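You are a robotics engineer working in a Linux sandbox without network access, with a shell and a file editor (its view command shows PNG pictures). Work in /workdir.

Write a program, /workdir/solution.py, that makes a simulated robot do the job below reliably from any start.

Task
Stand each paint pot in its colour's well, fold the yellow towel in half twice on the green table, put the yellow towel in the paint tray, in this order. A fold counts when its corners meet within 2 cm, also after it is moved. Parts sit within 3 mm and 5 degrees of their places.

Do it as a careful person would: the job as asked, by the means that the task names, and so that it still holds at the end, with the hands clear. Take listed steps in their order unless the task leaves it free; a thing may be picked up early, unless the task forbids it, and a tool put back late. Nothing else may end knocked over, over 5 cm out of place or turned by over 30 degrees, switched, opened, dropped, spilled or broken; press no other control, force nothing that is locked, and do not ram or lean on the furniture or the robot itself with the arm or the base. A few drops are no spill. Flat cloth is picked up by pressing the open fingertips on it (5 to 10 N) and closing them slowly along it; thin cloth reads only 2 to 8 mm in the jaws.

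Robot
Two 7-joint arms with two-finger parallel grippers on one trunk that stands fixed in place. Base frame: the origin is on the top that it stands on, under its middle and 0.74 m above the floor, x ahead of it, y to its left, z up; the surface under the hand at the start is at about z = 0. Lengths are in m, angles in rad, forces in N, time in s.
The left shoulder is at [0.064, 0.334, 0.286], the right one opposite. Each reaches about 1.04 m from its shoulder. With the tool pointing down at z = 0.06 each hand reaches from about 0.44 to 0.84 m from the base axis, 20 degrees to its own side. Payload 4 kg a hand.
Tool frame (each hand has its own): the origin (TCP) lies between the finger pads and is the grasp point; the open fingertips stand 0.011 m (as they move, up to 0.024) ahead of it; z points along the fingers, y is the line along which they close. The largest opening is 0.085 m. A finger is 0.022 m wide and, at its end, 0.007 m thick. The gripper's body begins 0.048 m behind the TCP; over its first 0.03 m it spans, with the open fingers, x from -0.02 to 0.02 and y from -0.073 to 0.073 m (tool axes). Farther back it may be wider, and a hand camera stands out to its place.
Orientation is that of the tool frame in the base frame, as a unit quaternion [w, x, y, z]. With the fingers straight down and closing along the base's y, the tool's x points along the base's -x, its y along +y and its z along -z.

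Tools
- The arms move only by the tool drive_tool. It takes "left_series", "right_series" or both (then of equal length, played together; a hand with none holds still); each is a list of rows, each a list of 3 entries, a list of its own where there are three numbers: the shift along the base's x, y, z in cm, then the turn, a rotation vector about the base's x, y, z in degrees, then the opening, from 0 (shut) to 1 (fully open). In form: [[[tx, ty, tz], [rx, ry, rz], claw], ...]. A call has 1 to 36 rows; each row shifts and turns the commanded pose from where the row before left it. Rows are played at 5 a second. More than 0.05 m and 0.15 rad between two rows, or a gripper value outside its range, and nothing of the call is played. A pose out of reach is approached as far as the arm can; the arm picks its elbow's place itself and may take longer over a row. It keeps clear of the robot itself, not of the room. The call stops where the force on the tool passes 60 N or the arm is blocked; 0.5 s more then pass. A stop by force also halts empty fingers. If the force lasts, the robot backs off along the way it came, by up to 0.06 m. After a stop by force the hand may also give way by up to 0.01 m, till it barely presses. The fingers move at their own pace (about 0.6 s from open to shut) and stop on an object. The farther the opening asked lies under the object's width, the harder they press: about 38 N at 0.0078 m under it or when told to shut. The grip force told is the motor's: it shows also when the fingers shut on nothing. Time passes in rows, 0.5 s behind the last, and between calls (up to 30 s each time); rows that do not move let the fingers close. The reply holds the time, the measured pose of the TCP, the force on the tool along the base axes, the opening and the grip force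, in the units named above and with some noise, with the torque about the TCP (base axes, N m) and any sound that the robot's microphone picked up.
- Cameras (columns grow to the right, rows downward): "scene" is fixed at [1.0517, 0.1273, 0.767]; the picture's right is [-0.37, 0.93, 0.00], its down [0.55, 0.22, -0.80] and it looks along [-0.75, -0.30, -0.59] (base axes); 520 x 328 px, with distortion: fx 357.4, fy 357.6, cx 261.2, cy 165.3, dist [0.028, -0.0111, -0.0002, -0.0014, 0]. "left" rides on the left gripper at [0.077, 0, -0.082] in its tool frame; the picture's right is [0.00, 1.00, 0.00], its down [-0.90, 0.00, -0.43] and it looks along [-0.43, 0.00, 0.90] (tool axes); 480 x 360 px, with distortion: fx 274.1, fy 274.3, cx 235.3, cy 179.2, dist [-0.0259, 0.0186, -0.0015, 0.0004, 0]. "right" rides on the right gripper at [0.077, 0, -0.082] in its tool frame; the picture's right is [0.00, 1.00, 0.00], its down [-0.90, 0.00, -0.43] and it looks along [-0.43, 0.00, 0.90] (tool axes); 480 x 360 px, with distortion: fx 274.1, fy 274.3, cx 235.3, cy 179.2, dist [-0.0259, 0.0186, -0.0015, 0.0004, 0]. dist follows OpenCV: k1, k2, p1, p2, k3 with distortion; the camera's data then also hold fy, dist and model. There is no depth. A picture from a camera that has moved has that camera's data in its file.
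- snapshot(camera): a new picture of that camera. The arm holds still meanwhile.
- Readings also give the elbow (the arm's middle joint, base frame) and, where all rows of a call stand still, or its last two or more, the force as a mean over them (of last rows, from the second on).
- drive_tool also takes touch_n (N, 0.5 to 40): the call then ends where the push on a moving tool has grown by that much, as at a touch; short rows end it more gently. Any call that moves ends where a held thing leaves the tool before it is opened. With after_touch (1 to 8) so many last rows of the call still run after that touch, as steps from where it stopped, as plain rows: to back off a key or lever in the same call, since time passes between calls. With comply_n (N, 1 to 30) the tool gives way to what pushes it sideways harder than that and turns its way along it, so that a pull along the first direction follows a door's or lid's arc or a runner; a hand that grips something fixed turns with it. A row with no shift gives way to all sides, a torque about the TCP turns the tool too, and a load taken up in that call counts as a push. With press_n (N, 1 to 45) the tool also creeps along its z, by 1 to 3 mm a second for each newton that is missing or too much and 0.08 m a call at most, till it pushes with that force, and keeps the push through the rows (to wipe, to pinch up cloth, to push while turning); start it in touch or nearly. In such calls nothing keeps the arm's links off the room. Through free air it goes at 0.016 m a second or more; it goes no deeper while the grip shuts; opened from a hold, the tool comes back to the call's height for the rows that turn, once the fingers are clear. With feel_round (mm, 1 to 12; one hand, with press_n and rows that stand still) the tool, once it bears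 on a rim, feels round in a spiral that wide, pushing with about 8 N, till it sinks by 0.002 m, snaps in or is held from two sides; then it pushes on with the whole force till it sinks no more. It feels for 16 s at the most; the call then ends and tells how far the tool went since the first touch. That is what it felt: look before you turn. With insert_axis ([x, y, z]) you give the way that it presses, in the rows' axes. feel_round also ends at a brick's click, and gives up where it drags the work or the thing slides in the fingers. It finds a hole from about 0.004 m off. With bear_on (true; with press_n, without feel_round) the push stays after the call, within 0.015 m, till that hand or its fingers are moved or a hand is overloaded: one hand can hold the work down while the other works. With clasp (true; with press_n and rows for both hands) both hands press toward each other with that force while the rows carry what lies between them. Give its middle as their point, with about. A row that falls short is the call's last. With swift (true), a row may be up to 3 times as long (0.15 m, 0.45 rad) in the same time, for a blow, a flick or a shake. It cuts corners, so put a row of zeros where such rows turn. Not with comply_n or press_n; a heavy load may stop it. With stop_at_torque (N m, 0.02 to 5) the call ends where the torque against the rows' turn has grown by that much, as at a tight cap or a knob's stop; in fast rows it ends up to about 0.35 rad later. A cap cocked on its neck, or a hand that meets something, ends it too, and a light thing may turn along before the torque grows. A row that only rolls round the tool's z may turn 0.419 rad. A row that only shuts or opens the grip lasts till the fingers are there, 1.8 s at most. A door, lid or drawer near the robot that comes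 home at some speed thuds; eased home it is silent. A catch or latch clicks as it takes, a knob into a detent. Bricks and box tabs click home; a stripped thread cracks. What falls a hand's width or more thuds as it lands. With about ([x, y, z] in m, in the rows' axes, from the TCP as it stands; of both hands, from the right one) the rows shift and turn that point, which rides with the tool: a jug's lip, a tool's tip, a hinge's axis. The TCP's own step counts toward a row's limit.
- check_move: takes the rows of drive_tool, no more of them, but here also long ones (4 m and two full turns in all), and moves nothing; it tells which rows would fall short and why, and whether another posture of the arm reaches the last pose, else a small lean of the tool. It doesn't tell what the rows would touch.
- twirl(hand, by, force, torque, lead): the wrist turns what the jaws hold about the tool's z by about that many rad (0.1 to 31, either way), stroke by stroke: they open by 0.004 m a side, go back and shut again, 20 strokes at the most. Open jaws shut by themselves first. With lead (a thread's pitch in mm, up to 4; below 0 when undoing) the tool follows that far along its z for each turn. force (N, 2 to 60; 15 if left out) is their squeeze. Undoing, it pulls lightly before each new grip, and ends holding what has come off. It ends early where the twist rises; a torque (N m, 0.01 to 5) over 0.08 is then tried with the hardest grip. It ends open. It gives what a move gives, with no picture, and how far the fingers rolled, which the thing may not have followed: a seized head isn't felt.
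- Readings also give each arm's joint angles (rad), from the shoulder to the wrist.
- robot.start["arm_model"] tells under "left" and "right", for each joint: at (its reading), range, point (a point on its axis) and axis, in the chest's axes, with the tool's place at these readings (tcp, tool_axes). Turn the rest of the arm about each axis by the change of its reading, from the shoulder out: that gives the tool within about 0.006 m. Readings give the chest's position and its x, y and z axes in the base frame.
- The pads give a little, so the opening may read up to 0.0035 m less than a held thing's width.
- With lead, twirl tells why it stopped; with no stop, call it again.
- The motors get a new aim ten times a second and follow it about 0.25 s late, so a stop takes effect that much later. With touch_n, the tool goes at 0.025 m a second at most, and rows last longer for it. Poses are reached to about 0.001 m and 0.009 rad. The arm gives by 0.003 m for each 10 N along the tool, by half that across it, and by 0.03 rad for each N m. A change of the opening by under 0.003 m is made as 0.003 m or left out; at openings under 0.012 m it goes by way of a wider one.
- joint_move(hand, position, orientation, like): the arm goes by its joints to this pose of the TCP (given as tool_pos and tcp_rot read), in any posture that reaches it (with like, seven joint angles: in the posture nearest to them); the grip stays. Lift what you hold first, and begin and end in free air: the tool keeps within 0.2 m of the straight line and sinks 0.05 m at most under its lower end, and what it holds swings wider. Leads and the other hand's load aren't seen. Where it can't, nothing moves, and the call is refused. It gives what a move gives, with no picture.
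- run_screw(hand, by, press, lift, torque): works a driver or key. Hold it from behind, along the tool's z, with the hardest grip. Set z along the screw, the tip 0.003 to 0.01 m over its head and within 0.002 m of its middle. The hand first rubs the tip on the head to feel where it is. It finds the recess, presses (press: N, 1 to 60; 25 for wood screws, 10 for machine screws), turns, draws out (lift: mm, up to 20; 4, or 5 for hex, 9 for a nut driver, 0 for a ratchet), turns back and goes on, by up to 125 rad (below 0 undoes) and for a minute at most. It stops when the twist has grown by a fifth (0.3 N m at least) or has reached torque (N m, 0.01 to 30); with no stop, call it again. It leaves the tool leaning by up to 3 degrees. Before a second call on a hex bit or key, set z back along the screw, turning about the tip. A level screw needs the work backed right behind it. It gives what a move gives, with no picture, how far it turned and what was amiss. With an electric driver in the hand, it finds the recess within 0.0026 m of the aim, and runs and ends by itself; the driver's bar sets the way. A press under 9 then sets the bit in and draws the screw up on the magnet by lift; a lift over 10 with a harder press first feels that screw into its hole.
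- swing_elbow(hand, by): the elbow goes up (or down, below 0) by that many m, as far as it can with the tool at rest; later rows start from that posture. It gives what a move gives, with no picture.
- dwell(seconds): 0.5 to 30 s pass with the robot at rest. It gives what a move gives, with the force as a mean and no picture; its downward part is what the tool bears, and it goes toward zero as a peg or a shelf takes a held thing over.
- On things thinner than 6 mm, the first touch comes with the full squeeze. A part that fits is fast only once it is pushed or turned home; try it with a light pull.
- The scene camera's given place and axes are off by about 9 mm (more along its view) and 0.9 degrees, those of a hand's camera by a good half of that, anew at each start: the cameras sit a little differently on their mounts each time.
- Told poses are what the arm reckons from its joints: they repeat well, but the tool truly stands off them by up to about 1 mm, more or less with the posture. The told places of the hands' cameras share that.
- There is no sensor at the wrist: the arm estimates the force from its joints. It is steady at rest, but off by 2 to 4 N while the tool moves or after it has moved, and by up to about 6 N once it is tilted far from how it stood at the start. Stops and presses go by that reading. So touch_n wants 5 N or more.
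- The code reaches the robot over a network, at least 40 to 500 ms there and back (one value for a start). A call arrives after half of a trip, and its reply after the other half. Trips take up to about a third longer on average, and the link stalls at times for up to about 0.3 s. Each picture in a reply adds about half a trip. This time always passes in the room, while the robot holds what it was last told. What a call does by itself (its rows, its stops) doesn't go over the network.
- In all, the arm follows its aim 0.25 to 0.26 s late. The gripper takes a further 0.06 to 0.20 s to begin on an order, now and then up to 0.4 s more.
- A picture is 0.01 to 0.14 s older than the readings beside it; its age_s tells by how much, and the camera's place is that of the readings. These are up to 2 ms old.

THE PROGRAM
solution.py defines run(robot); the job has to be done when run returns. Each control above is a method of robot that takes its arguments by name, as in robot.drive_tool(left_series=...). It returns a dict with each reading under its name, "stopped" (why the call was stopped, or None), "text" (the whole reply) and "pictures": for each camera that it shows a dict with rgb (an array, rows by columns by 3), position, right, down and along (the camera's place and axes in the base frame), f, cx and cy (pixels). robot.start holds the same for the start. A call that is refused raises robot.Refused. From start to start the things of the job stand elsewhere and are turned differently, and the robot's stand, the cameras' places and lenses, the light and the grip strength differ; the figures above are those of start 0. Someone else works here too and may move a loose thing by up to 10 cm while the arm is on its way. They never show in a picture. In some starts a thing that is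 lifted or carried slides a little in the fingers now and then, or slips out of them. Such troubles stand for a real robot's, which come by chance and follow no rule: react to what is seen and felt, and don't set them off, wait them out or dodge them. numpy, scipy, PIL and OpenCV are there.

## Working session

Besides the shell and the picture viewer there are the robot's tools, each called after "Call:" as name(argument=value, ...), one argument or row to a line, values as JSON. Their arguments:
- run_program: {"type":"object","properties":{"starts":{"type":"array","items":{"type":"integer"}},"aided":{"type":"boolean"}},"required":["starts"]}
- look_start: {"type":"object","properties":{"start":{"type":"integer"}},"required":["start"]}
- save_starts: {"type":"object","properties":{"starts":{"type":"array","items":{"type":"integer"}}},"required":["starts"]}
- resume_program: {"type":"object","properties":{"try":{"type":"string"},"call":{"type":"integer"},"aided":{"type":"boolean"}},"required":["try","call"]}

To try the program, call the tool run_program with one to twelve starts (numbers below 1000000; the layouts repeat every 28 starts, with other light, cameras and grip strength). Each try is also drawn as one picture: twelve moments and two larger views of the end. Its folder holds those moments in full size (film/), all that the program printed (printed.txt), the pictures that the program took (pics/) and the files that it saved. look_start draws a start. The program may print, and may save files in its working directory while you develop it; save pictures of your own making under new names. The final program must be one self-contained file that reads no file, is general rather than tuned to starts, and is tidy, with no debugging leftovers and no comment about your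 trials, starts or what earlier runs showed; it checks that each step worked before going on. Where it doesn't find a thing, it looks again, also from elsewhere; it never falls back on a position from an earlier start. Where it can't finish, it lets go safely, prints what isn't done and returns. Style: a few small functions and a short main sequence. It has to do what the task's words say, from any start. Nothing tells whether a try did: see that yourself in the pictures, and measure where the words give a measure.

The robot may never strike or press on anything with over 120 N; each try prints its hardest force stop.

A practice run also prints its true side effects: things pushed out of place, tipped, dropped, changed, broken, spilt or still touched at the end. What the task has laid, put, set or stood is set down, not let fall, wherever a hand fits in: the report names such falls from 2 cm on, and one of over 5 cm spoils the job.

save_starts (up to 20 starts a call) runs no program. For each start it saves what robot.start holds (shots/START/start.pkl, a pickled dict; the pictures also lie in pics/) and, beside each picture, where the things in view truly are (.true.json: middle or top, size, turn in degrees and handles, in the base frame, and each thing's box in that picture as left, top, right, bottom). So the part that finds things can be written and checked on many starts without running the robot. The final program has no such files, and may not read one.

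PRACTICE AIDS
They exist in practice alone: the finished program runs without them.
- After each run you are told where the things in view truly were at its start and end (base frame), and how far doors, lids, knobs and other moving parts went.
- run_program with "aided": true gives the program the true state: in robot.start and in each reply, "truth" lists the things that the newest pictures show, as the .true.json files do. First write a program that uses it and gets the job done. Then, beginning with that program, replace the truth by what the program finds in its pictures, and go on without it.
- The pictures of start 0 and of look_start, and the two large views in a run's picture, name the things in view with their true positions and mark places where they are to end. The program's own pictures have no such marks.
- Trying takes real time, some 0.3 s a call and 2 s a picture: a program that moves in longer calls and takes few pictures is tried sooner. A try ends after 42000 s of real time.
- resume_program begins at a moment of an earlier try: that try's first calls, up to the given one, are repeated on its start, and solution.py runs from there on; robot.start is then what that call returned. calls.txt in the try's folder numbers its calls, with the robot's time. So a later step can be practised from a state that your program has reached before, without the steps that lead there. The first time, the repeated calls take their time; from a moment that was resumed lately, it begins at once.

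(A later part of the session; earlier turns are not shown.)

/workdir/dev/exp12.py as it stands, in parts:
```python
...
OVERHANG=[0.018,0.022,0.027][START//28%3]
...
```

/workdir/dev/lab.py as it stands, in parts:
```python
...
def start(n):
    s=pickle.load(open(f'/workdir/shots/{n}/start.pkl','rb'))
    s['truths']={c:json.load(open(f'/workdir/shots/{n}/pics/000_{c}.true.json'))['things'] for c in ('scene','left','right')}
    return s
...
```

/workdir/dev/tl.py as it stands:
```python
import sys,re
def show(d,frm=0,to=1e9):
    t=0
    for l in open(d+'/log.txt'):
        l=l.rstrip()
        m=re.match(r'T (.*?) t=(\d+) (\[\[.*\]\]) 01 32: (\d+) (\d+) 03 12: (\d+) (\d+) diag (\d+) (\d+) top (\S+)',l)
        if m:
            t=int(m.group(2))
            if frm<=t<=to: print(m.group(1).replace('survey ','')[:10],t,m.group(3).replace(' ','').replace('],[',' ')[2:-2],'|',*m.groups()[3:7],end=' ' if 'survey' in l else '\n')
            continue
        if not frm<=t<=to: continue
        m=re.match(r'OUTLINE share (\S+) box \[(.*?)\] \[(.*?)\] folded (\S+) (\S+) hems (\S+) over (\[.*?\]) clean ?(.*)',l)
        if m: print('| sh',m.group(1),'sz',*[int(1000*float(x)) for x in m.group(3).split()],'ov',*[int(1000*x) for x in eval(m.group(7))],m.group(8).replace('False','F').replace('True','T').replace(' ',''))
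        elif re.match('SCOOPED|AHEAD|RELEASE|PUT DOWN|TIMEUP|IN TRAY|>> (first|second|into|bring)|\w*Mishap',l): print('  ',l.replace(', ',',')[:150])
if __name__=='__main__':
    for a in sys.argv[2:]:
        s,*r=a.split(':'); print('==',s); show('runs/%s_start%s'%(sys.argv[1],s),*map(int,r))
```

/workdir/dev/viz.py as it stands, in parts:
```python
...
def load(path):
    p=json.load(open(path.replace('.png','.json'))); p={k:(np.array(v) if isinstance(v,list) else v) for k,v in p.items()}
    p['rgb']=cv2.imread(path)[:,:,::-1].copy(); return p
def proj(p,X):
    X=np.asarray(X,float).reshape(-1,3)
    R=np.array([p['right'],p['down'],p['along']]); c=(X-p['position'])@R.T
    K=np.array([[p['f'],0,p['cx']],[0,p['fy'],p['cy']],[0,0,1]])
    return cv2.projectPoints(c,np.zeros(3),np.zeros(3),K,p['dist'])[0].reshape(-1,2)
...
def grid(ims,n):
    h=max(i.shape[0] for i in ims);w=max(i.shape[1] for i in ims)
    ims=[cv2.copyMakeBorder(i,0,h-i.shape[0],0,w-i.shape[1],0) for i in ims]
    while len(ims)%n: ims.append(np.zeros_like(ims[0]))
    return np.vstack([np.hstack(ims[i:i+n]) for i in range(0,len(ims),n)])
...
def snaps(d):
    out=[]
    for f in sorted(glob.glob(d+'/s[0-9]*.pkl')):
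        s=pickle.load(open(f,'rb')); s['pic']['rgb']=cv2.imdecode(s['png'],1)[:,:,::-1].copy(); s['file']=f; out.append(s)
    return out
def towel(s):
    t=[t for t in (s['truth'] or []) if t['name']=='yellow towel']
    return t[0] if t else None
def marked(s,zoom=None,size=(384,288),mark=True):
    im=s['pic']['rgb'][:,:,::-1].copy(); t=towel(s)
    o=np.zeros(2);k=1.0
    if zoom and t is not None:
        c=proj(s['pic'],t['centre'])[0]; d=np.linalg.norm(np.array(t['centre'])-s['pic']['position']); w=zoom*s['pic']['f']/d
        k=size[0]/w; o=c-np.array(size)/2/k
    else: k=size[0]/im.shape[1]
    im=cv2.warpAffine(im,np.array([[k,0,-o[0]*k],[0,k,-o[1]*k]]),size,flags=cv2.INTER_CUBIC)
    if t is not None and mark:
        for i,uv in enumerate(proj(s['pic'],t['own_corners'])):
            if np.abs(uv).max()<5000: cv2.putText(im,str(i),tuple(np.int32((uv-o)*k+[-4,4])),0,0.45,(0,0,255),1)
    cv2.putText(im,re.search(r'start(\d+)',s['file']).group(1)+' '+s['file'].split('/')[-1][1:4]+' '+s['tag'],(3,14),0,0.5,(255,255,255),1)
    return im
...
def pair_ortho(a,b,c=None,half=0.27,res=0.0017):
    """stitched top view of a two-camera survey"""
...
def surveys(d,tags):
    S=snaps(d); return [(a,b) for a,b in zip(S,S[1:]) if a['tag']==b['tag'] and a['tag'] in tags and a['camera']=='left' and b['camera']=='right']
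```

```bash
cd /workdir; sed -i "s/re.match('SCOOPED/re.match(r'SCOOPED/" dev/tl.py; python3 dev/tl.py 017 56:0:720 39 52 75:0:640
```

```text
== 56
 354 -263,-75,1 -196,48,1 -277,160,1 -363,-13,1 | 140 193 118 139 | sh 0.21 sz 176 227 ov -173 -193 
   >> first_fold []
pull_apart 368 -53,-268,1 -118,-43,1 -295,117,1 -269,-184,1 | 234 302 232 239 | sh 0.40 sz 201 459 ov -225 -29 
draw_over_ 386 -31,-269,4 -103,-25,1 -309,89,1 -322,-223,1 | 254 312 295 235 | sh 0.65 sz 335 331 ov -13 -23 
pull_apart 399 -45,-299,4 -2,42,1 -218,118,1 -326,-248,1 | 344 381 286 230 | sh 0.85 sz 294 386 ov 1 -33 [(-101,T),(78,F)]
draw_over_ 414 -35,-279,4 -11,104,1 -304,133,1 -327,-259,1 | 384 393 293 294 | sh 0.99 sz 302 400 ov -11 -29 [(-93,T),(86,T)]
   >> bring_to_edge [-93.14495849609375] {'beyond': 0.07}
bring_to_e 434 24,133,-24 -357,142,1 -366,-152,1 16,-158,-8 | 382 382 292 294 | sh 0.95 sz 385 302 ov 11 17 [(-1,T),(178,F)]
bring_to_e 446 21,131,-44 -340,149,1 -362,-141,1 16,-158,-21 | 364 379 290 291 | sh 0.90 sz 375 301 ov 7 13 [(-3,F),(176,F)]
bring_to_e 457 15,127,-64 -321,154,1 -350,-135,1 12,-162,-35 | 343 365 290 290 | sh 0.86 sz 360 299 ov 5 9 [(-4,F),(175,F)]
bring_to_e 468 12,123,-84 -300,157,1 -334,-133,1 6,-165,-52 | 325 346 290 292 | sh 0.82 sz 343 299 ov 7 9 [(-5,F),(174,F)]
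bring_to_e 480 13,120,-104 -279,158,1 -317,-131,1 1,-168,-69 | 313 328 290 291 | sh 0.77 sz 324 300 ov 7 7 [(-5,F),(174,F)]
bring_to_e 492 13,117,-123 -260,155,1 -298,-134,1 -2,-170,-90 | 302 312 289 291 | sh 0.72 sz 305 298 ov 7 7 [(-5,T),(174,F)]
   PUT DOWN ):
   RELEASE 0 [([-0.11,0.155,0.278],0.0847),([-0.111,-0.155,0.279],0.0851)]
release 492 13,117,-123 -260,155,1 -298,-134,1 -2,-170,-90 | 302 312 289 291
bring_to_e 498 13,117,-123 -260,155,1 -298,-134,1 -2,-170,-90 | 302 312 289 291 | sh 0.72 sz 305 299 ov 7 7 [(-5,T),(174,F)]
   >> first_fold []
pull_apart 510 14,54,-74 -293,136,1 -342,-145,1 12,-230,-29 | 327 365 288 285 | sh 0.81 sz 376 298 ov 9 7 [(-12,F),(167,F)]
draw_over_ 527 12,64,-67 -319,85,1 -335,-208,1 10,-229,-54 | 339 350 293 293 | sh 0.84 sz 344 301 ov 5 9 [(-2,F),(177,F)]
pull_apart 539 4,101,1 -352,17,1 -321,-270,1 11,-184,-51 | 366 347 290 289 | sh 0.87 sz 406 295 ov 11 7 [(13,T),(-166,T)]
draw_over_ 556 16,90,-47 -341,78,1 -331,-216,1 12,-200,-56 | 360 348 290 294 | sh 0.87 sz 349 299 ov 5 9 [(1,T),(-178,F)]
pull_apart 568 14,8,-83 -274,104,1 -337,-181,1 9,-275,-33 | 316 360 287 292 | sh 0.79 sz 372 296 ov 7 9 [(-15,F),(164,F)]
draw_over_ 585 10,85,-77 -315,84,1 -312,-207,1 1,-207,-80 | 334 323 292 291 | sh 0.80 sz 320 298 ov 3 3 [(-180,F),(0,F)]
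pull_apart 597 11,85,-1 -341,11,1 -321,-278,1 11,-200,-51 | 360 345 289 290 | sh 0.84 sz 406 295 ov 15 7 [(12,T),(-167,T)]
draw_over_ 613 11,79,-63 -329,80,1 -326,-213,1 5,-212,-64 | 346 337 291 293 | sh 0.84 sz 334 298 ov 3 3 [(-180,F),(0,F)]
pull_apart 624 12,3,-93 -269,94,1 -325,-191,1 7,-279,-48 | 310 347 286 290 | sh 0.76 sz 357 294 ov 7 7 [(-14,F),(165,F)]
draw_over_ 641 11,76,-81 -308,83,1 -314,-208,1 0,-215,-80 | 329 324 291 291 | sh 0.80 sz 318 301 ov 5 3 [(179,F),(0,F)]
pull_apart 653 21,75,-9 -344,6,1 -322,-280,1 11,-208,-52 | 372 345 286 287 | sh 0.84 sz 405 292 ov 17 9 [(11,T),(-168,T)]
draw_over_ 669 15,99,-58 -332,77,1 -313,-216,1 9,-190,-75 | 353 332 290 294 | sh 0.84 sz 338 300 ov 3 7 [(2,F),(-177,F)]
pull_apart 681 14,26,-76 -290,110,1 -332,-171,1 11,-257,-35 | 326 355 286 284 | sh 0.78 sz 373 294 ov 7 9 [(-13,F),(166,F)]
draw_over_ 696 12,62,-77 -314,80,1 -324,-213,1 5,-228,-64 | 336 336 290 293 | sh 0.82 sz 332 302 ov 5 5 [(-2,F),(177,F)]
   PUT DOWN Traceback (most recent call last):
   RELEASE 0 [([-0.11,0.089,0.28],0.0847),([-0.11,-0.22,0.28],0.0851)]
release 696 12,62,-77 -314,80,1 -324,-213,1 5,-228,-64 | 336 336 290 293
draw_over_ 703 12,62,-77 -314,80,1 -324,-213,1 5,-228,-64 | 336 336 290 293 | sh 0.82 sz 332 302 ov 5 5 [(-2,F),(177,F)]
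   >> first_fold []
pull_apart 714 13,15,-80 -280,112,1 -335,-168,1 12,-266,-29 | 320 362 286 285 | sh 0.79 sz 381 293 ov 7 7 [(-15,F),(164,F)]
== 39
 463 -253,-138,2 -152,-22,1 -206,115,1 -358,6,1 | 154 187 178 147 | sh 0.26 sz 210 209 ov -163 -133 
   >> first_fold []
pull_apart 476 -212,-179,1 -127,-25,1 -196,135,1 -328,86,1 | 176 141 289 174 | sh 0.36 sz 188 299 ov -153 -155 
draw_over_ 491 -237,-204,3 14,-89,-137 9,192,-51 -318,76,1 | 310 351 291 294 | sh 0.74 sz 342 299 ov 5 7 [(-163,T),(16,F)]
pull_apart 502 -280,-243,2 16,-141,-87 10,146,-28 -342,37,1 | 325 370 287 293 | sh 0.81 sz 382 294 ov 7 7 [(-163,T),(16,F)]
draw_over_ 518 -251,-210,4 12,-99,-122 12,183,-39 -330,73,1 | 312 361 294 294 | sh 0.78 sz 356 300 ov 9 7 [(-164,T),(15,F)]
pull_apart 531 -336,-134,4 18,-182,-40 13,100,-67 -306,157,1 | 360 331 293 283 | sh 0.83 sz 364 298 ov 7 7 [(171,T),(-8,F)]
draw_over_ 547 -269,-207,2 11,-136,-115 12,154,-57 -322,84,1 | 312 346 296 296 | sh 0.77 sz 339 301 ov 7 5 [(-169,T),(10,F)]
pull_apart 558 -287,-246,4 14,-151,-80 13,137,-25 -340,35,1 | 327 368 286 293 | sh 0.80 sz 385 296 ov 7 7 [(-164,T),(15,F)]
draw_over_ 573 -243,-209,3 11,-93,-128 11,189,-39 -329,74,1 | 308 361 296 296 | sh 0.78 sz 356 299 ov 7 5 [(-163,T),(16,F)]
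pull_apart 586 -188,-311,5 8,-307,-200 3,-17,-197 -194,-22,1 | 284 279 289 290 | sh 0.48 sz 198 294 ov 3 5 
draw_over_ 602 -243,-207,2 11,-111,-136 11,175,-63 -313,81,1 | 305 343 296 295 | sh 0.74 sz 331 299 ov 7 7 [(-166,T),(13,F)]
pull_apart 613 -270,-233,5 12,-137,-99 8,151,-39 -332,52,1 | 316 356 292 294 | sh 0.78 sz 367 296 ov 7 5 [(-164,T),(15,F)]
draw_over_ 628 -236,-203,3 12,-95,-137 9,189,-54 -319,79,1 | 305 350 294 296 | sh 0.75 sz 342 300 ov 7 7 [(-164,T),(15,F)]
pull_apart 640 -327,-132,3 18,-156,-50 10,129,-62 -320,141,1 | 350 336 273 285 | sh 0.81 sz 357 297 ov 7 7 [(175,F),(-4,F)]
draw_over_ 655 -243,-209,3 12,-106,-132 10,178,-54 -320,77,1 | 306 349 296 295 | sh 0.75 sz 341 299 ov 7 7 [(-164,T),(15,F)]
   PUT DOWN Traceback (most recent call last):
   RELEASE 0 [([-0.11,0.091,0.28],0.0851),([-0.11,-0.219,0.28],0.0851)]
release 655 -243,-209,3 12,-106,-132 10,178,-54 -320,77,1 | 306 349 296 295
draw_over_ 661 -243,-209,3 12,-106,-132 10,178,-54 -320,77,1 | 306 349 296 295 | sh 0.75 sz 342 300 ov 7 7 [(-164,T),(15,F)]
   >> first_fold []
pull_apart 675 -176,-308,3 6,-309,-215 1,-17,-214 -177,-19,1 | 284 279 289 292 | sh 0.44 sz 182 294 ov 3 3 
draw_over_ 690 -243,-205,2 11,-111,-138 7,175,-65 -312,83,1 | 305 338 296 295 | sh 0.73 sz 329 299 ov 7 7 [(-166,T),(13,F)]
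pull_apart 702 -263,-226,6 12,-134,-107 8,155,-47 -325,59,1 | 311 350 292 295 | sh 0.76 sz 348 302 ov 7 7 [(-166,T),(13,F)]
draw_over_ 718 -236,-205,2 10,-104,-142 7,181,-64 -312,81,1 | 302 341 296 295 | sh 0.73 sz 330 300 ov 7 7 [(-165,T),(14,F)]
== 52
 504 -321,100,1 -237,206,1 -293,344,1 -329,140,3 | 135 208 41 149 | sh 0.24 sz 175 233 ov -197 -255 
   >> first_fold []
pull_apart 517 -53,-178,2 -149,50,1 -293,229,1 -203,-66,6 | 247 309 187 230 | sh 0.47 sz 190 470 ov -243 -47 
draw_over_ 532 -102,-244,5 -22,138,1 -310,186,1 -259,-126,4 | 390 316 197 292 | sh 0.90 sz 300 398 ov -21 -87 [(81,T),(-98,F)]
pull_apart 542 -76,-189,5 -18,183,1 -297,211,1 -253,-126,4 | 376 340 188 281 | sh 0.89 sz 294 406 ov -17 -71 [(80,T),(-99,F)]
draw_over_ 556 -91,-236,5 -20,149,1 -309,201,1 -271,-144,4 | 391 347 203 294 | sh 0.97 sz 303 401 ov -19 -81 [(79,T),(-100,F)]
   >> bring_to_edge [79.99201965332031] {'beyond': 0.07}
bring_to_e 574 -322,-177,1 18,-145,-7 12,149,-13 -276,20,4 | 342 316 203 294 | sh 0.80 sz 372 304 ov 11 17 [(-174,F),(5,F)]
bring_to_e 583 -322,-173,1 16,-139,-22 11,153,-27 -275,22,4 | 341 317 201 292 | sh 0.79 sz 366 305 ov 9 7 [(-174,F),(5,F)]
bring_to_e 592 -313,-168,1 14,-132,-38 10,159,-35 -271,27,4 | 331 313 199 291 | sh 0.79 sz 363 304 ov 9 5 [(5,T),(-174,F)]
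bring_to_e 601 -311,-162,1 9,-129,-55 2,162,-47 -266,35,4 | 327 301 202 291 | sh 0.78 sz 350 302 ov 5 5 [(-174,F),(5,F)]
bring_to_e 610 -312,-155,3 9,-132,-72 -2,159,-63 -258,43,4 | 331 289 205 291 | sh 0.78 sz 335 302 ov 3 5 [(-176,F),(3,F)]
bring_to_e 619 -303,-150,5 9,-137,-87 -2,154,-80 -244,47,4 | 326 278 205 291 | sh 0.75 sz 318 301 ov 5 5 [(1,T),(-178,F)]
   PUT DOWN ):
   RELEASE 0 [([-0.11,0.155,0.281],0.0852),([-0.11,-0.155,0.28],0.0852)]
release 619 -303,-150,5 9,-137,-87 -2,154,-80 -244,47,4 | 326 278 205 291
bring_to_e 624 -303,-150,5 9,-137,-87 -2,154,-80 -244,47,4 | 326 278 205 291 | sh 0.75 sz 321 298 ov 5 5 [(2,T),(-177,F)]
   >> first_fold []
pull_apart 634 -285,-146,5 1,-218,-97 -2,65,-140 -237,139,4 | 312 285 289 286 | sh 0.67 sz 302 299 ov 7 3 
draw_over_ 649 -310,-148,1 11,-147,-82 5,144,-80 -311,145,1 | 332 326 293 291 | sh 0.80 sz 318 300 ov 5 5 [(-180,T),(0,T)]
pull_apart 659 -278,-160,1 10,-79,-94 4,204,-55 -318,122,1 | 314 337 284 286 | sh 0.74 sz 356 296 ov 5 3 [(-167,F),(12,F)]
draw_over_ 673 -309,-146,1 11,-137,-83 5,155,-81 -309,147,1 | 331 325 293 292 | sh 0.79 sz 316 302 ov 5 5 [(-180,T),(0,T)]
pull_apart 683 -296,-165,2 3,-221,-96 8,62,-127 -256,121,1 | 319 299 289 285 | sh 0.70 sz 302 301 ov 7 1 
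draw_over_ 700 -307,-148,1 11,-145,-84 8,147,-82 -310,145,1 | 329 329 293 292 | sh 0.80 sz 318 298 ov 5 5 [(-180,T),(0,T)]
pull_apart 709 -215,-124,7 6,-40,-158 -5,245,-109 -275,159,1 | 289 303 290 289 | sh 0.63 sz 287 306 ov 3 3 
draw_over_ 725 -307,-148,1 11,-141,-85 6,151,-84 -306,144,1 | 330 323 292 292 | sh 0.79 sz 316 302 ov 5 5 [(-180,T),(0,T)]
pull_apart 736 -295,-168,2 4,-218,-96 1,70,-119 -262,119,1 | 318 293 289 289 | sh 0.70 sz 300 304 ov 7 1 
draw_over_ 750 -311,-147,1 10,-150,-81 6,141,-81 -311,145,1 | 331 327 292 291 | sh 0.80 sz 318 298 ov 5 3 [(-180,T),(0,T)]
pull_apart 760 -221,-131,7 6,-44,-148 0,244,-95 -286,154,1 | 289 314 293 293 | sh 0.66 sz 308 297 ov 5 3 
draw_over_ 776 -311,-144,2 10,-141,-81 6,150,-81 -310,147,1 | 332 326 291 291 | sh 0.80 sz 318 300 ov 5 5 [(-180,T),(0,T)]
pull_apart 786 -289,-170,2 6,-227,-97 1,61,-130 -255,111,1 | 316 292 283 290 | sh 0.68 sz 295 301 ov 5 1 
draw_over_ 800 -308,-148,1 12,-144,-83 5,146,-80 -314,145,1 | 331 329 292 290 | sh 0.80 sz 318 300 ov 5 5 [(-180,T),(0,T)]
   PUT DOWN Traceback (most recent call last):
   RELEASE 0 [([-0.11,0.156,0.28],0.0852),([-0.111,-0.156,0.281],0.0852)]
release 800 -308,-148,1 12,-144,-83 5,146,-80 -314,145,1 | 331 329 292 290
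draw_over_ 805 -308,-148,1 12,-144,-83 5,146,-80 -314,145,1 | 331 329 292 290 | sh 0.80 sz 318 300 ov 5 5 [(-179,T),(0,T)]
   >> first_fold []
pull_apart 816 -277,-180,2 2,-221,-113 -3,66,-131 -258,98,1 | 304 289 279 288 | sh 0.66 sz 281 300 ov 3 1 
draw_over_ 832 -314,-146,2 9,-158,-80 8,132,-83 -307,145,1 | 333 326 292 290 | sh 0.80 sz 320 300 ov 7 1 [(178,T),(-1,T)]
pull_apart 842 -206,-138,4 4,-35,-147 7,250,-76 -298,142,1 | 279 332 295 294 | sh 0.67 sz 317 301 ov 5 3 
draw_over_ 858 -308,-147,1 10,-138,-82 6,153,-81 -312,144,1 | 329 329 291 291 | sh 0.79 sz 318 300 ov 5 3 [(-179,T),(0,T)]
pull_apart 868 -275,-192,3 3,-234,-114 1,55,-140 -245,94,1 | 305 286 287 290 | sh 0.65 sz 279 298 ov 7 1 
draw_over_ 883 -310,-147,1 11,-148,-82 7,142,-82 -310,145,1 | 332 328 292 290 | sh 0.80 sz 318 298 ov 5 5 [(-180,T),(0,T)]
pull_apart 893 -221,-132,6 5,-43,-146 2,244,-95 -287,153,1 | 287 317 293 292 | sh 0.66 sz 306 302 ov 5 3 
   TIMEUP
== 75
 328 -290,91,2 -208,215,1 -284,339,1 -338,167,3 | 149 180 90 145 | sh 0.23 sz 177 220 ov -179 -225 
   >> first_fold []
pull_apart 344 -63,-170,1 -147,66,1 -271,238,1 -332,-64,1 | 251 308 289 212 | sh 0.48 sz 229 457 ov -233 -57 
draw_over_ 362 -26,-209,4 -29,177,1 -315,157,1 -315,-152,1 | 386 309 295 287 | sh 0.85 sz 316 385 ov -25 -15 [(-88,T),(91,F)]
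pull_apart 373 -13,-195,5 -20,199,1 -309,190,1 -305,-198,1 | 394 388 292 289 | sh 0.99 sz 301 394 ov -17 -9 [(-88,T),(91,T)]
draw_over_ 390 -20,-203,3 -14,184,1 -310,195,1 -313,-194,1 | 387 389 293 296 | sh 0.99 sz 302 398 ov -13 -17 [(-90,T),(90,T)]
   >> bring_to_edge [-90.0] {'beyond': 0.07}
bring_to_e 410 20,143,-27 -359,145,1 -363,-151,1 17,-149,-13 | 380 380 292 296 | sh 0.94 sz 380 298 ov 7 17 [(0,T),(-180,F)]
bring_to_e 420 13,136,-50 -338,154,1 -358,-139,1 13,-152,-28 | 355 372 289 294 | sh 0.89 sz 370 298 ov 5 9 [(-2,F),(177,F)]
bring_to_e 430 11,134,-70 -317,157,1 -342,-135,1 11,-155,-46 | 336 357 290 293 | sh 0.85 sz 350 300 ov 7 7 [(-2,T),(177,F)]
bring_to_e 441 11,132,-90 -297,157,1 -322,-136,1 5,-157,-65 | 322 334 290 294 | sh 0.80 sz 330 300 ov 7 7 [(-2,F),(177,F)]
bring_to_e 451 7,129,-112 -277,157,1 -304,-134,1 3,-158,-83 | 307 319 288 292 | sh 0.75 sz 311 299 ov 5 7 [(-3,F),(176,F)]
bring_to_e 462 7,125,-132 -256,154,1 -284,-137,1 3,-162,-103 | 296 306 288 292 | sh 0.70 sz 292 297 ov 5 7 
   PUT DOWN ):
   RELEASE 0 [([-0.11,0.155,0.279],0.0848),([-0.109,-0.155,0.28],0.0848)]
release 462 7,125,-132 -256,154,1 -284,-137,1 3,-162,-103 | 296 306 288 292
bring_to_e 469 7,125,-132 -256,154,1 -284,-137,1 3,-162,-103 | 296 306 288 292 | sh 0.70 sz 292 297 ov 5 7 
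   >> first_fold []
pull_apart 481 11,84,-122 -254,144,1 -289,-144,1 2,-198,-94 | 298 311 283 290 | sh 0.68 sz 297 309 ov 7 3 
draw_over_ 497 9,143,-81 -308,147,1 -310,-145,1 8,-145,-80 | 327 328 288 292 | sh 0.79 sz 318 298 ov 3 5 [(0,F),(-180,F)]
pull_apart 509 12,215,-57 -315,124,1 -267,-158,1 9,-65,-105 | 344 310 284 286 | sh 0.73 sz 349 291 ov 3 7 [(14,F),(-165,F)]
draw_over_ 526 9,153,-83 -305,146,1 -308,-146,1 9,-137,-82 | 325 328 290 292 | sh 0.78 sz 316 296 ov 5 7 [(0,F),(-179,F)]
pull_apart 538 10,78,-98 -270,156,1 -318,-127,1 9,-204,-58 | 307 341 285 287 | sh 0.74 sz 350 294 ov 5 5 [(-13,F),(166,F)]
draw_over_ 556 9,140,-81 -309,146,1 -312,-147,1 5,-148,-79 | 328 327 288 293 | sh 0.79 sz 320 298 ov 3 3 [(0,F),(179,F)]
pull_apart 568 7,211,-60 -316,118,1 -261,-166,1 7,-73,-110 | 342 305 288 289 | sh 0.73 sz 345 295 ov 3 5 [(13,F),(-166,F)]
draw_over_ 587 10,151,-84 -304,147,1 -308,-147,1 9,-137,-83 | 325 328 288 294 | sh 0.79 sz 316 297 ov 5 7 [(-179,F),(0,F)]
pull_apart 599 8,82,-100 -268,150,1 -316,-135,1 8,-203,-64 | 302 337 287 289 | sh 0.73 sz 342 292 ov 5 7 [(-11,F),(168,F)]
draw_over_ 615 8,143,-81 -309,146,1 -310,-148,1 7,-144,-80 | 327 327 287 294 | sh 0.79 sz 316 298 ov 3 5 [(0,F),(-180,F)]
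pull_apart 626 7,246,-90 -285,145,1 -213,-136,1 6,-33,-158 | 322 290 287 290 | sh 0.65 sz 301 298 ov 5 5 
```

```bash
cd /workdir; cat > dev/sv.py <<'E'
import sys; sys.path.insert(0,'dev')
from viz import *
def sheet(run,specs,out,n=6,res=0.002):
    ims=[]
    for sp in specs:
        s,a,b=sp.split(':')
        P=surveys('runs/%s_start%s'%(run,s),('','pull_apart','draw_over_edge','bring_to_edge','first_fold','ahead','second_fold','into_tray','haul_in'))
        ims+=[pair_ortho(x,y,res=res) for x,y in P[int(a):int(b)]]
    cv2.imwrite(out,grid(ims,n))
if __name__=='__main__': sheet(sys.argv[1],sys.argv[3:],'viz/'+sys.argv[2]+'.png')
E
python3 dev/sv.py 017 sv65 65:0:12 39:0:6
```

```text
(no output)
```

View /workdir/viz/sv65.png

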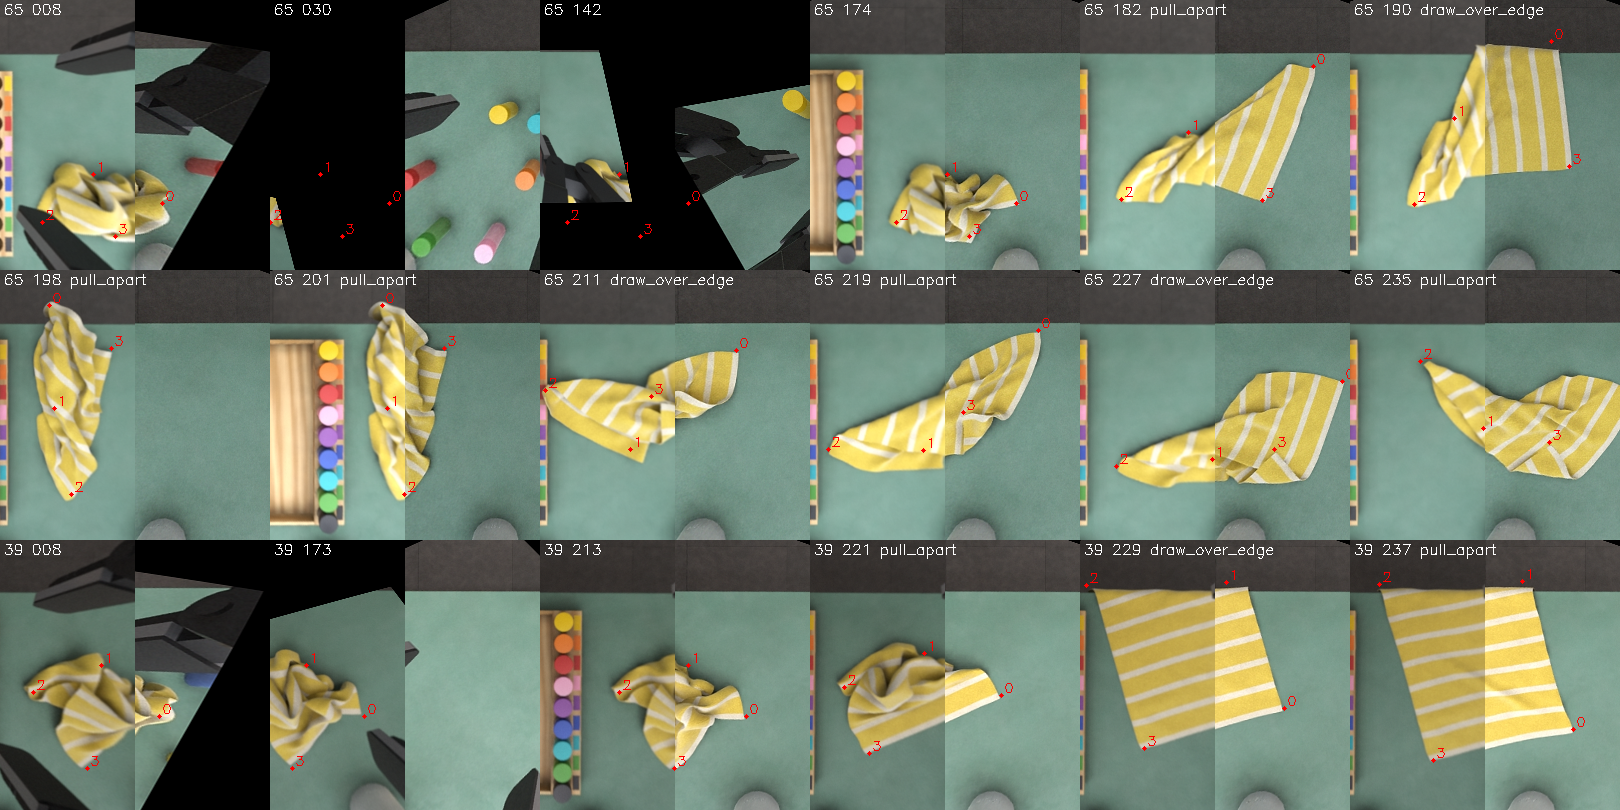

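```bash
cd /workdir
for s in 98 92 90; do grep -B3 -m1 "^BENCH" runs/017_start$s/log.txt | grep -o "t=[0-9.]* r=[0-9]*" | tail -1;  grep -o "t=[0-9.]* r=[0-9]*" runs/017_start$s/log.txt | tail -1; done
cat > /tmp/a.py <<'E'
import sys; sys.path.insert(0,'dev')
from viz import *
ims=[]
for st in (99,98,92,90):
    d='runs/017_start%d'%st; S=snaps(d); e=pickle.load(open(d+'/bench.pkl','rb'))['edge']
    k=[i for i,s in enumerate(S) if s['tag']=='scooped'][0]
    a,b=S[k-2],S[k-1]
    yaw=np.radians(e[2]); U=np.array([np.cos(yaw),np.sin(yaw)]); V=np.array([-U[1],U[0]])
    g=np.mgrid[0.04:-0.06:-0.0005,0.18:-0.18:-0.0005].transpose(1,2,0)
    X=np.concatenate([e[:2]+g[...,:1]*U+g[...,1:]*V,np.full(g.shape[:2]+(1,),0.002)],-1)
    o=[]
    for s in (a,b):
        uv=proj(s['pic'],X).reshape(g.shape).astype(np.float32); o.append(cv2.remap(s['pic']['rgb'][:,:,::-1],uv[...,0],uv[...,1],cv2.INTER_CUBIC))
    n=o[0].shape[1]//2; im=np.hstack([o[0][:,:n],o[1][:,n:]]).copy()
    for q in towel(b)['own_corners']:
        u,v=(np.array(q[:2])-e[:2])@U,(np.array(q[:2])-e[:2])@V; cv2.circle(im,(int((0.18-v)/0.0005),int((0.04-u)/0.0005)),3,(0,0,255),-1)
    cv2.putText(im,str(st),(3,14),0,0.5,(255,255,255),1); ims.append(im)
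cv2.imwrite('viz/hem.png',grid(ims,2))
E
python3 /tmp/a.py
```

```text
t=595.0 r=3396
t=761.7 r=3960
t=841.8 r=4217
```

View /workdir/viz/hem.png

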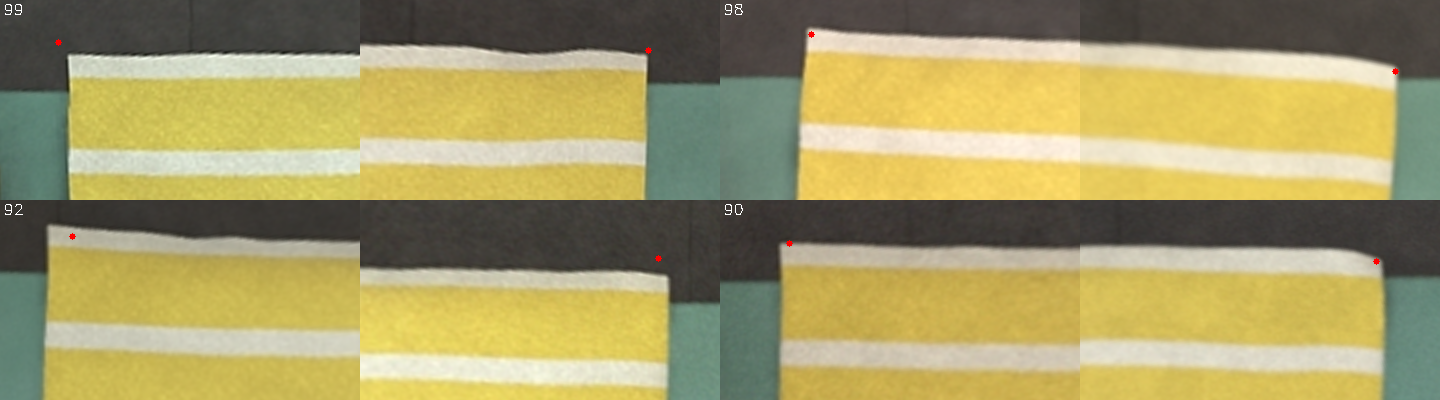

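```bash
cd /workdir; awk '/^BENCH/{f=1} f' runs/017_start39/log.txt | grep -v snap | sed -n 4,42p | cut -c1-210; echo; awk '/^RELEASE 1/{f=1} f' runs/017_start90/log.txt | grep -v snap | sed -n 1,16p | cut -c1-260
```

```text
T survey  t=463 [[-253, -138, 2], [-152, -22, 1], [-206, 115, 1], [-358, 6, 1]] 01 32: 154 187 03 12: 178 147 diag 257 208 top 0.084
OUTLINE share 0.26 box [-0.217 -0.008 36.733] [0.21  0.209] folded False False hems 0 over [-0.163, -0.133] clean 
>> first_fold [] 
>> pull_apart [1] 
[215] t=466.3 r=1790 L 8  [0.1859, -0.1485, 0.1096] F [2.4, 2.3, -1.4] gap 0.0129 q [1.5, 0.6, 0.2, 1.8, -0.1, 0.7, -2.3]  
[215] t=466.3 r=1790 R 8  [0.2912, -0.272, 0.1101] F [-1.5, -1.5, 1.3] gap 0.0123 q [-0.0, 0.4, -0.2, 2.2, -0.0, 0.8, -1.7]  
[216] t=467.7 r=1798 L 4  [0.1867, -0.1502, 0.0291] F [2.0, 2.5, -0.9] gap 0.0129 q [1.4, 0.7, 0.1, 1.8, -0.1, 0.5, -2.3]  
[216] t=467.7 r=1798 R 4  [0.292, -0.2724, 0.0288] F [0.6, -1.3, 2.3] gap 0.0123 q [0.0, 0.6, -0.2, 2.3, -0.0, 0.5, -1.7]  
[217] t=468.9 r=1811 L 3 {'press_n': 7} [0.1871, -0.1512, 0.0271] F [1.1, 3.3, 6.5] gap 0.0129 q [1.4, 0.7, 0.1, 1.8, -0.1, 0.5, -2.3]  
[217] t=468.9 r=1811 R 3 {'press_n': 7} [0.2926, -0.2724, 0.0284] F [0.3, -1.1, 6.1] gap 0.0123 q [0.0, 0.6, -0.2, 2.3, -0.0, 0.4, -1.7]  
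[218] t=471.5 r=1840 L 10 {'press_n': 7} [0.2115, -0.0556, 0.0255] F [0.6, -2.6, 6.6] gap 0.0129 q [1.2, 0.7, 0.1, 2.0, -0.1, 0.5, -2.1]  
[218] t=471.5 r=1840 R 10 {'press_n': 7} [0.4608, -0.409, 0.0245] F [-3.5, 4.3, 8.7] gap 0.0123 q [-0.3, 0.7, -0.1, 2.0, 0.1, 0.5, -1.5]  
[219] t=473.2 r=1853 L 5  [0.2107, -0.0529, 0.1018] F [1.3, 1.6, -1.4] gap 0.0123 q [1.3, 0.5, 0.1, 1.9, -0.1, 0.7, -2.2]  
[219] t=473.2 r=1853 R 5  [0.4594, -0.4096, 0.1022] F [-1.1, 0.8, 0.2] gap 0.0123 q [-0.3, 0.5, -0.1, 1.9, 0.1, 0.7, -1.4]  
SLIDE True [[[-0.313, 0.016, 0.0], [-0.29, 0.113, 0.0]], [[-0.214, -0.104, 0.0], [-0.04, -0.243, 0.0]]]
[220] t=475.6 r=1864 L 7  [0.3933, -0.0773, 0.291] F [0.6, -0.2, -0.6] gap 0.0851 q [0.9, 0.6, 0.2, 1.0, -0.3, 1.6, -2.3]  
[220] t=475.6 r=1864 R 7  [0.3927, -0.3882, 0.2901] F [-1.6, 0.0, -0.9] gap 0.0851 q [-0.2, 0.2, -0.1, 1.7, 0.0, 1.4, -1.4]  
T survey pull_apart t=476 [[-212, -179, 1], [-127, -25, 1], [-196, 135, 1], [-328, 86, 1]] 01 32: 176 141 03 12: 289 174 diag 314 230 top 0.074
OUTLINE share 0.36 box [-0.189 -0.004 24.52 ] [0.188 0.299] folded False False hems 0 over [-0.153, -0.155] clean 
>> draw_over_edge [] 
[223] t=478.5 r=1876 L 7  [0.2016, -0.0885, 0.1099] F [1.7, -0.7, -1.0] gap 0.0132 q [1.3, 0.6, 0.1, 1.8, -0.1, 0.8, -2.2]  
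[223] t=478.5 r=1876 R 7  [0.3033, -0.3152, 0.1101] F [-0.9, 0.4, 1.5] gap 0.0123 q [-0.1, 0.4, -0.2, 2.2, 0.1, 0.8, -1.7]  
[224] t=479.9 r=1883 L 4  [0.202, -0.0877, 0.0282] F [2.2, 0.6, -1.0] gap 0.0132 q [1.3, 0.7, 0.1, 1.9, -0.1, 0.6, -2.2]  
[224] t=479.9 r=1883 R 4  [0.3034, -0.3159, 0.0281] F [0.2, 1.3, 1.7] gap 0.0123 q [-0.0, 0.6, -0.1, 2.3, 0.1, 0.5, -1.8]  
[225] t=481.1 r=1895 L 3 {'press_n': 7} [0.2025, -0.0886, 0.0257] F [1.9, 1.8, 8.7] gap 0.0132 q [1.3, 0.7, 0.1, 1.9, -0.1, 0.6, -2.2]  
[225] t=481.1 r=1895 R 3 {'press_n': 7} [0.3034, -0.3158, 0.0276] F [-0.6, 1.5, 6.9] gap 0.0123 q [-0.0, 0.6, -0.1, 2.3, 0.1, 0.5, -1.8]  
[226] t=487.2 r=1965 L 24 {'press_n': 7} [0.2115, -0.1019, 0.0256] F [2.1, 0.0, 9.2] gap 0.0151 q [1.3, 0.7, 0.1, 1.8, -0.2, 0.6, -2.1]  
[226] t=487.2 r=1965 R 24 {'press_n': 7} [0.2223, -0.3657, 0.0281] F [-0.1, 0.1, 0.8] gap 0.0123 q [-0.3, 0.7, -0.1, 2.3, 0.1, 0.6, -1.4]  
[227] t=488.9 r=1979 L 5  [0.2098, -0.1002, 0.1008] F [2.1, 1.2, 0.3] gap 0.0123 q [1.4, 0.6, 0.2, 1.8, -0.1, 0.8, -2.2]  
[227] t=488.9 r=1979 R 5  [0.2224, -0.3662, 0.1085] F [-1.5, 0.1, 0.3] gap 0.0123 q [-0.3, 0.4, -0.1, 2.3, 0.0, 0.9, -1.4]  
SLIDE True [[[-0.299, 0.079, 0.0], [-0.29, 0.067, 0.0]], [[-0.202, -0.149, 0.0], [-0.29, -0.197, 0.0]]]
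[228] t=491.3 r=1991 L 7  [0.3932, -0.0769, 0.291] F [1.4, -0.7, 0.1] gap 0.0851 q [1.0, 0.6, 0.3, 1.0, -0.3, 1.6, -2.3]  
[228] t=491.3 r=1991 R 7  [0.3931, -0.3875, 0.2911] F [-1.5, 0.5, 0.5] gap 0.0851 q [-0.2, 0.2, -0.1, 1.7, 0.0, 1.4, -1.4]  
T survey draw_over_edge t=491 [[-237, -204, 3], [14, -89, -137], [9, 192, -51], [-318, 76, 1]] 01 32: 310 351 03 12: 291 294 diag 469 396 top 0.006
OUTLINE share 0.74 box [-0.116 -0.014 16.28 ] [0.342 0.299] folded False False hems 0 over [0.005, 0.007] clean [(-163, True), (16, False)]
>> pull_apart [-1] 
[231] t=493.9 r=2002 L 6  [0.4905, -0.0135, 0.1099] F [1.4, -0.9, -0.4] gap 0.0129 q [0.9, 0.8, 0.3, 1.4, -0.3, 1.0, -2.0]  
[231] t=493.9 r=2002 R 6  [0.2848, -0.3451, 0.1096] F [-1.8, 0.4, 1.9] gap 0.0132 q [-0.2, 0.4, -0.1, 2.3, 0.1, 0.8, -1.6]  
[232] t=495.3 r=2008 L 4  [0.4906, -0.0138, 0.028] F [0.8, 0.7, -1.6] gap 0.0129 q [0.8, 0.9, 0.3, 1.5, -0.3, 0.8, -2.0]  

RELEASE 1 [([-0.07, 0.124, 0.01], 0.002), ([-0.057, -0.107, 0.01], 0.002)]
T release t=691 [[-61, 152, 30], [-54, 163, 12], [-38, -133, 11], [-54, -131, 18]] 01 32: 22 18 03 12: 283 297 diag 286 294 top 0.03
[326] t=693.0 r=3101 L 2  [0.5301, 0.0486, 0.033] F [-0.3, -1.8, 0.8] gap 0.026 q [0.6, 1.3, 0.3, 0.7, -0.3, 1.7, -1.2]  
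[326] t=693.0 r=3101 R 2  [0.3699, -0.129, 0.0328] F [-0.5, -0.5, 0.5] gap 0.026 q [-0.5, 1.0, -1.0, 2.1, 0.6, 0.5, -0.1]  
[327] t=695.7 r=3117 L 6  [0.5556, 0.0217, 0.083] F [0.5, -2.0, -1.4] gap 0.026 q [0.5, 1.4, -0.1, 0.2, 0.0, 2.1, -1.4]  ['row 5 (row 5: joint 6 at its end (1 is at the shoulder); short by 0.01 m and 0.0 rad)']
[327] t=695.7 r=3117 R 6  [0.3971, -0.158, 0.0942] F [0.8, 0.7, 0.2] gap 0.026 q [-0.6, 1.0, -1.1, 2.0, 0.5, 0.8, 0.0]  ['row 5 (row 5: joint 6 at its end (1 is at the shoulder); short by 0.01 m and 0.0 rad)']
[328] t=697.2 r=3123 L 5  [0.5565, 0.0208, 0.0853] F [0.7, -3.0, -0.8] gap 0.026 q [0.5, 1.4, -0.1, 0.2, 0.0, 2.0, -1.4]  ['row 4 (row 4: joint 6 at its end (1 is at the shoulder); short by 0.01 m and 0.0 rad)']
[328] t=697.2 r=3123 R 5  [0.3986, -0.1572, 0.0939] F [0.3, -0.9, 2.3] gap 0.026 q [-0.6, 1.0, -1.1, 2.0, 0.5, 0.8, 0.0]  ['row 4 (row 4: joint 6 at its end (1 is at the shoulder); short by 0.01 m and 0.0 rad)']
[329] t=698.0 r=3125 L 2  [0.5564, 0.0211, 0.0925] F [0.4, -2.6, -0.9] gap 0.026 q [0.5, 1.4, -0.1, 0.2, 0.0, 2.1, -1.4]  ['row 1 (row 1: joint 6 at its end (1 is at the shoulder); short by 0.007 m and 0.0 rad)']
[329] t=698.0 r=3125 R 2  [0.3982, -0.1574, 0.1034] F [0.8, -0.8, -0.5] gap 0.026 q [-0.6, 1.0, -1.2, 2.0, 0.5, 0.8, 0.0]  ['row 1 (row 1: joint 6 at its end (1 is at the shoulder); short by 0.007 m and 0.0 rad)']
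[330] t=699.6 r=3130 L 6  [0.5547, 0.0218, 0.1112] F [1.1, -2.9, 0.4] gap 0.0852 q [0.5, 1.3, -0.1, 0.2, 0.0, 2.1, -1.4]  ['row 1 (row 1: joint 6 at its end (1 is at the shoulder); short by 0.01 m and 0.0 rad)']
[331] t=704.8 r=3145 R 23  [0.2937, -0.1197, 0.292] F [0.3, -0.3, -0.8] gap 0.0852 q [0.1, 0.2, -0.5, 1.8, -0.1, 1.4, -2.5]  
[332] t=706.9 r=3152 L 6  [0.513, 0.0996, 0.2906] F [0.3, -2.1, 0.1] gap 0.0852 q [0.5, 0.6, -0.1, 1.0, 0.1, 1.6, -1.3]  
[333] t=707.8 r=3155 R 1  [0.294, -0.1197, 0.2906] F [0.0, 0.6, -1.3] gap 0.0852 q [0.1, 0.2, -0.5, 1.8, -0.1, 1.4, -2.5]  
T survey ahead t=710 [[-23, 151, 6], [-26, 160, 5], [-36, -137, 5], [-48, -137, 4]] 01 32: 9 11 03 12: 290 298 diag 289 299 top 0.016
OUTLINE share 0.52 box [-0.129  0.013 -2.291] [0.207 0.304] folded True False hems 0 over [-0.021, -0.031] clean 
```

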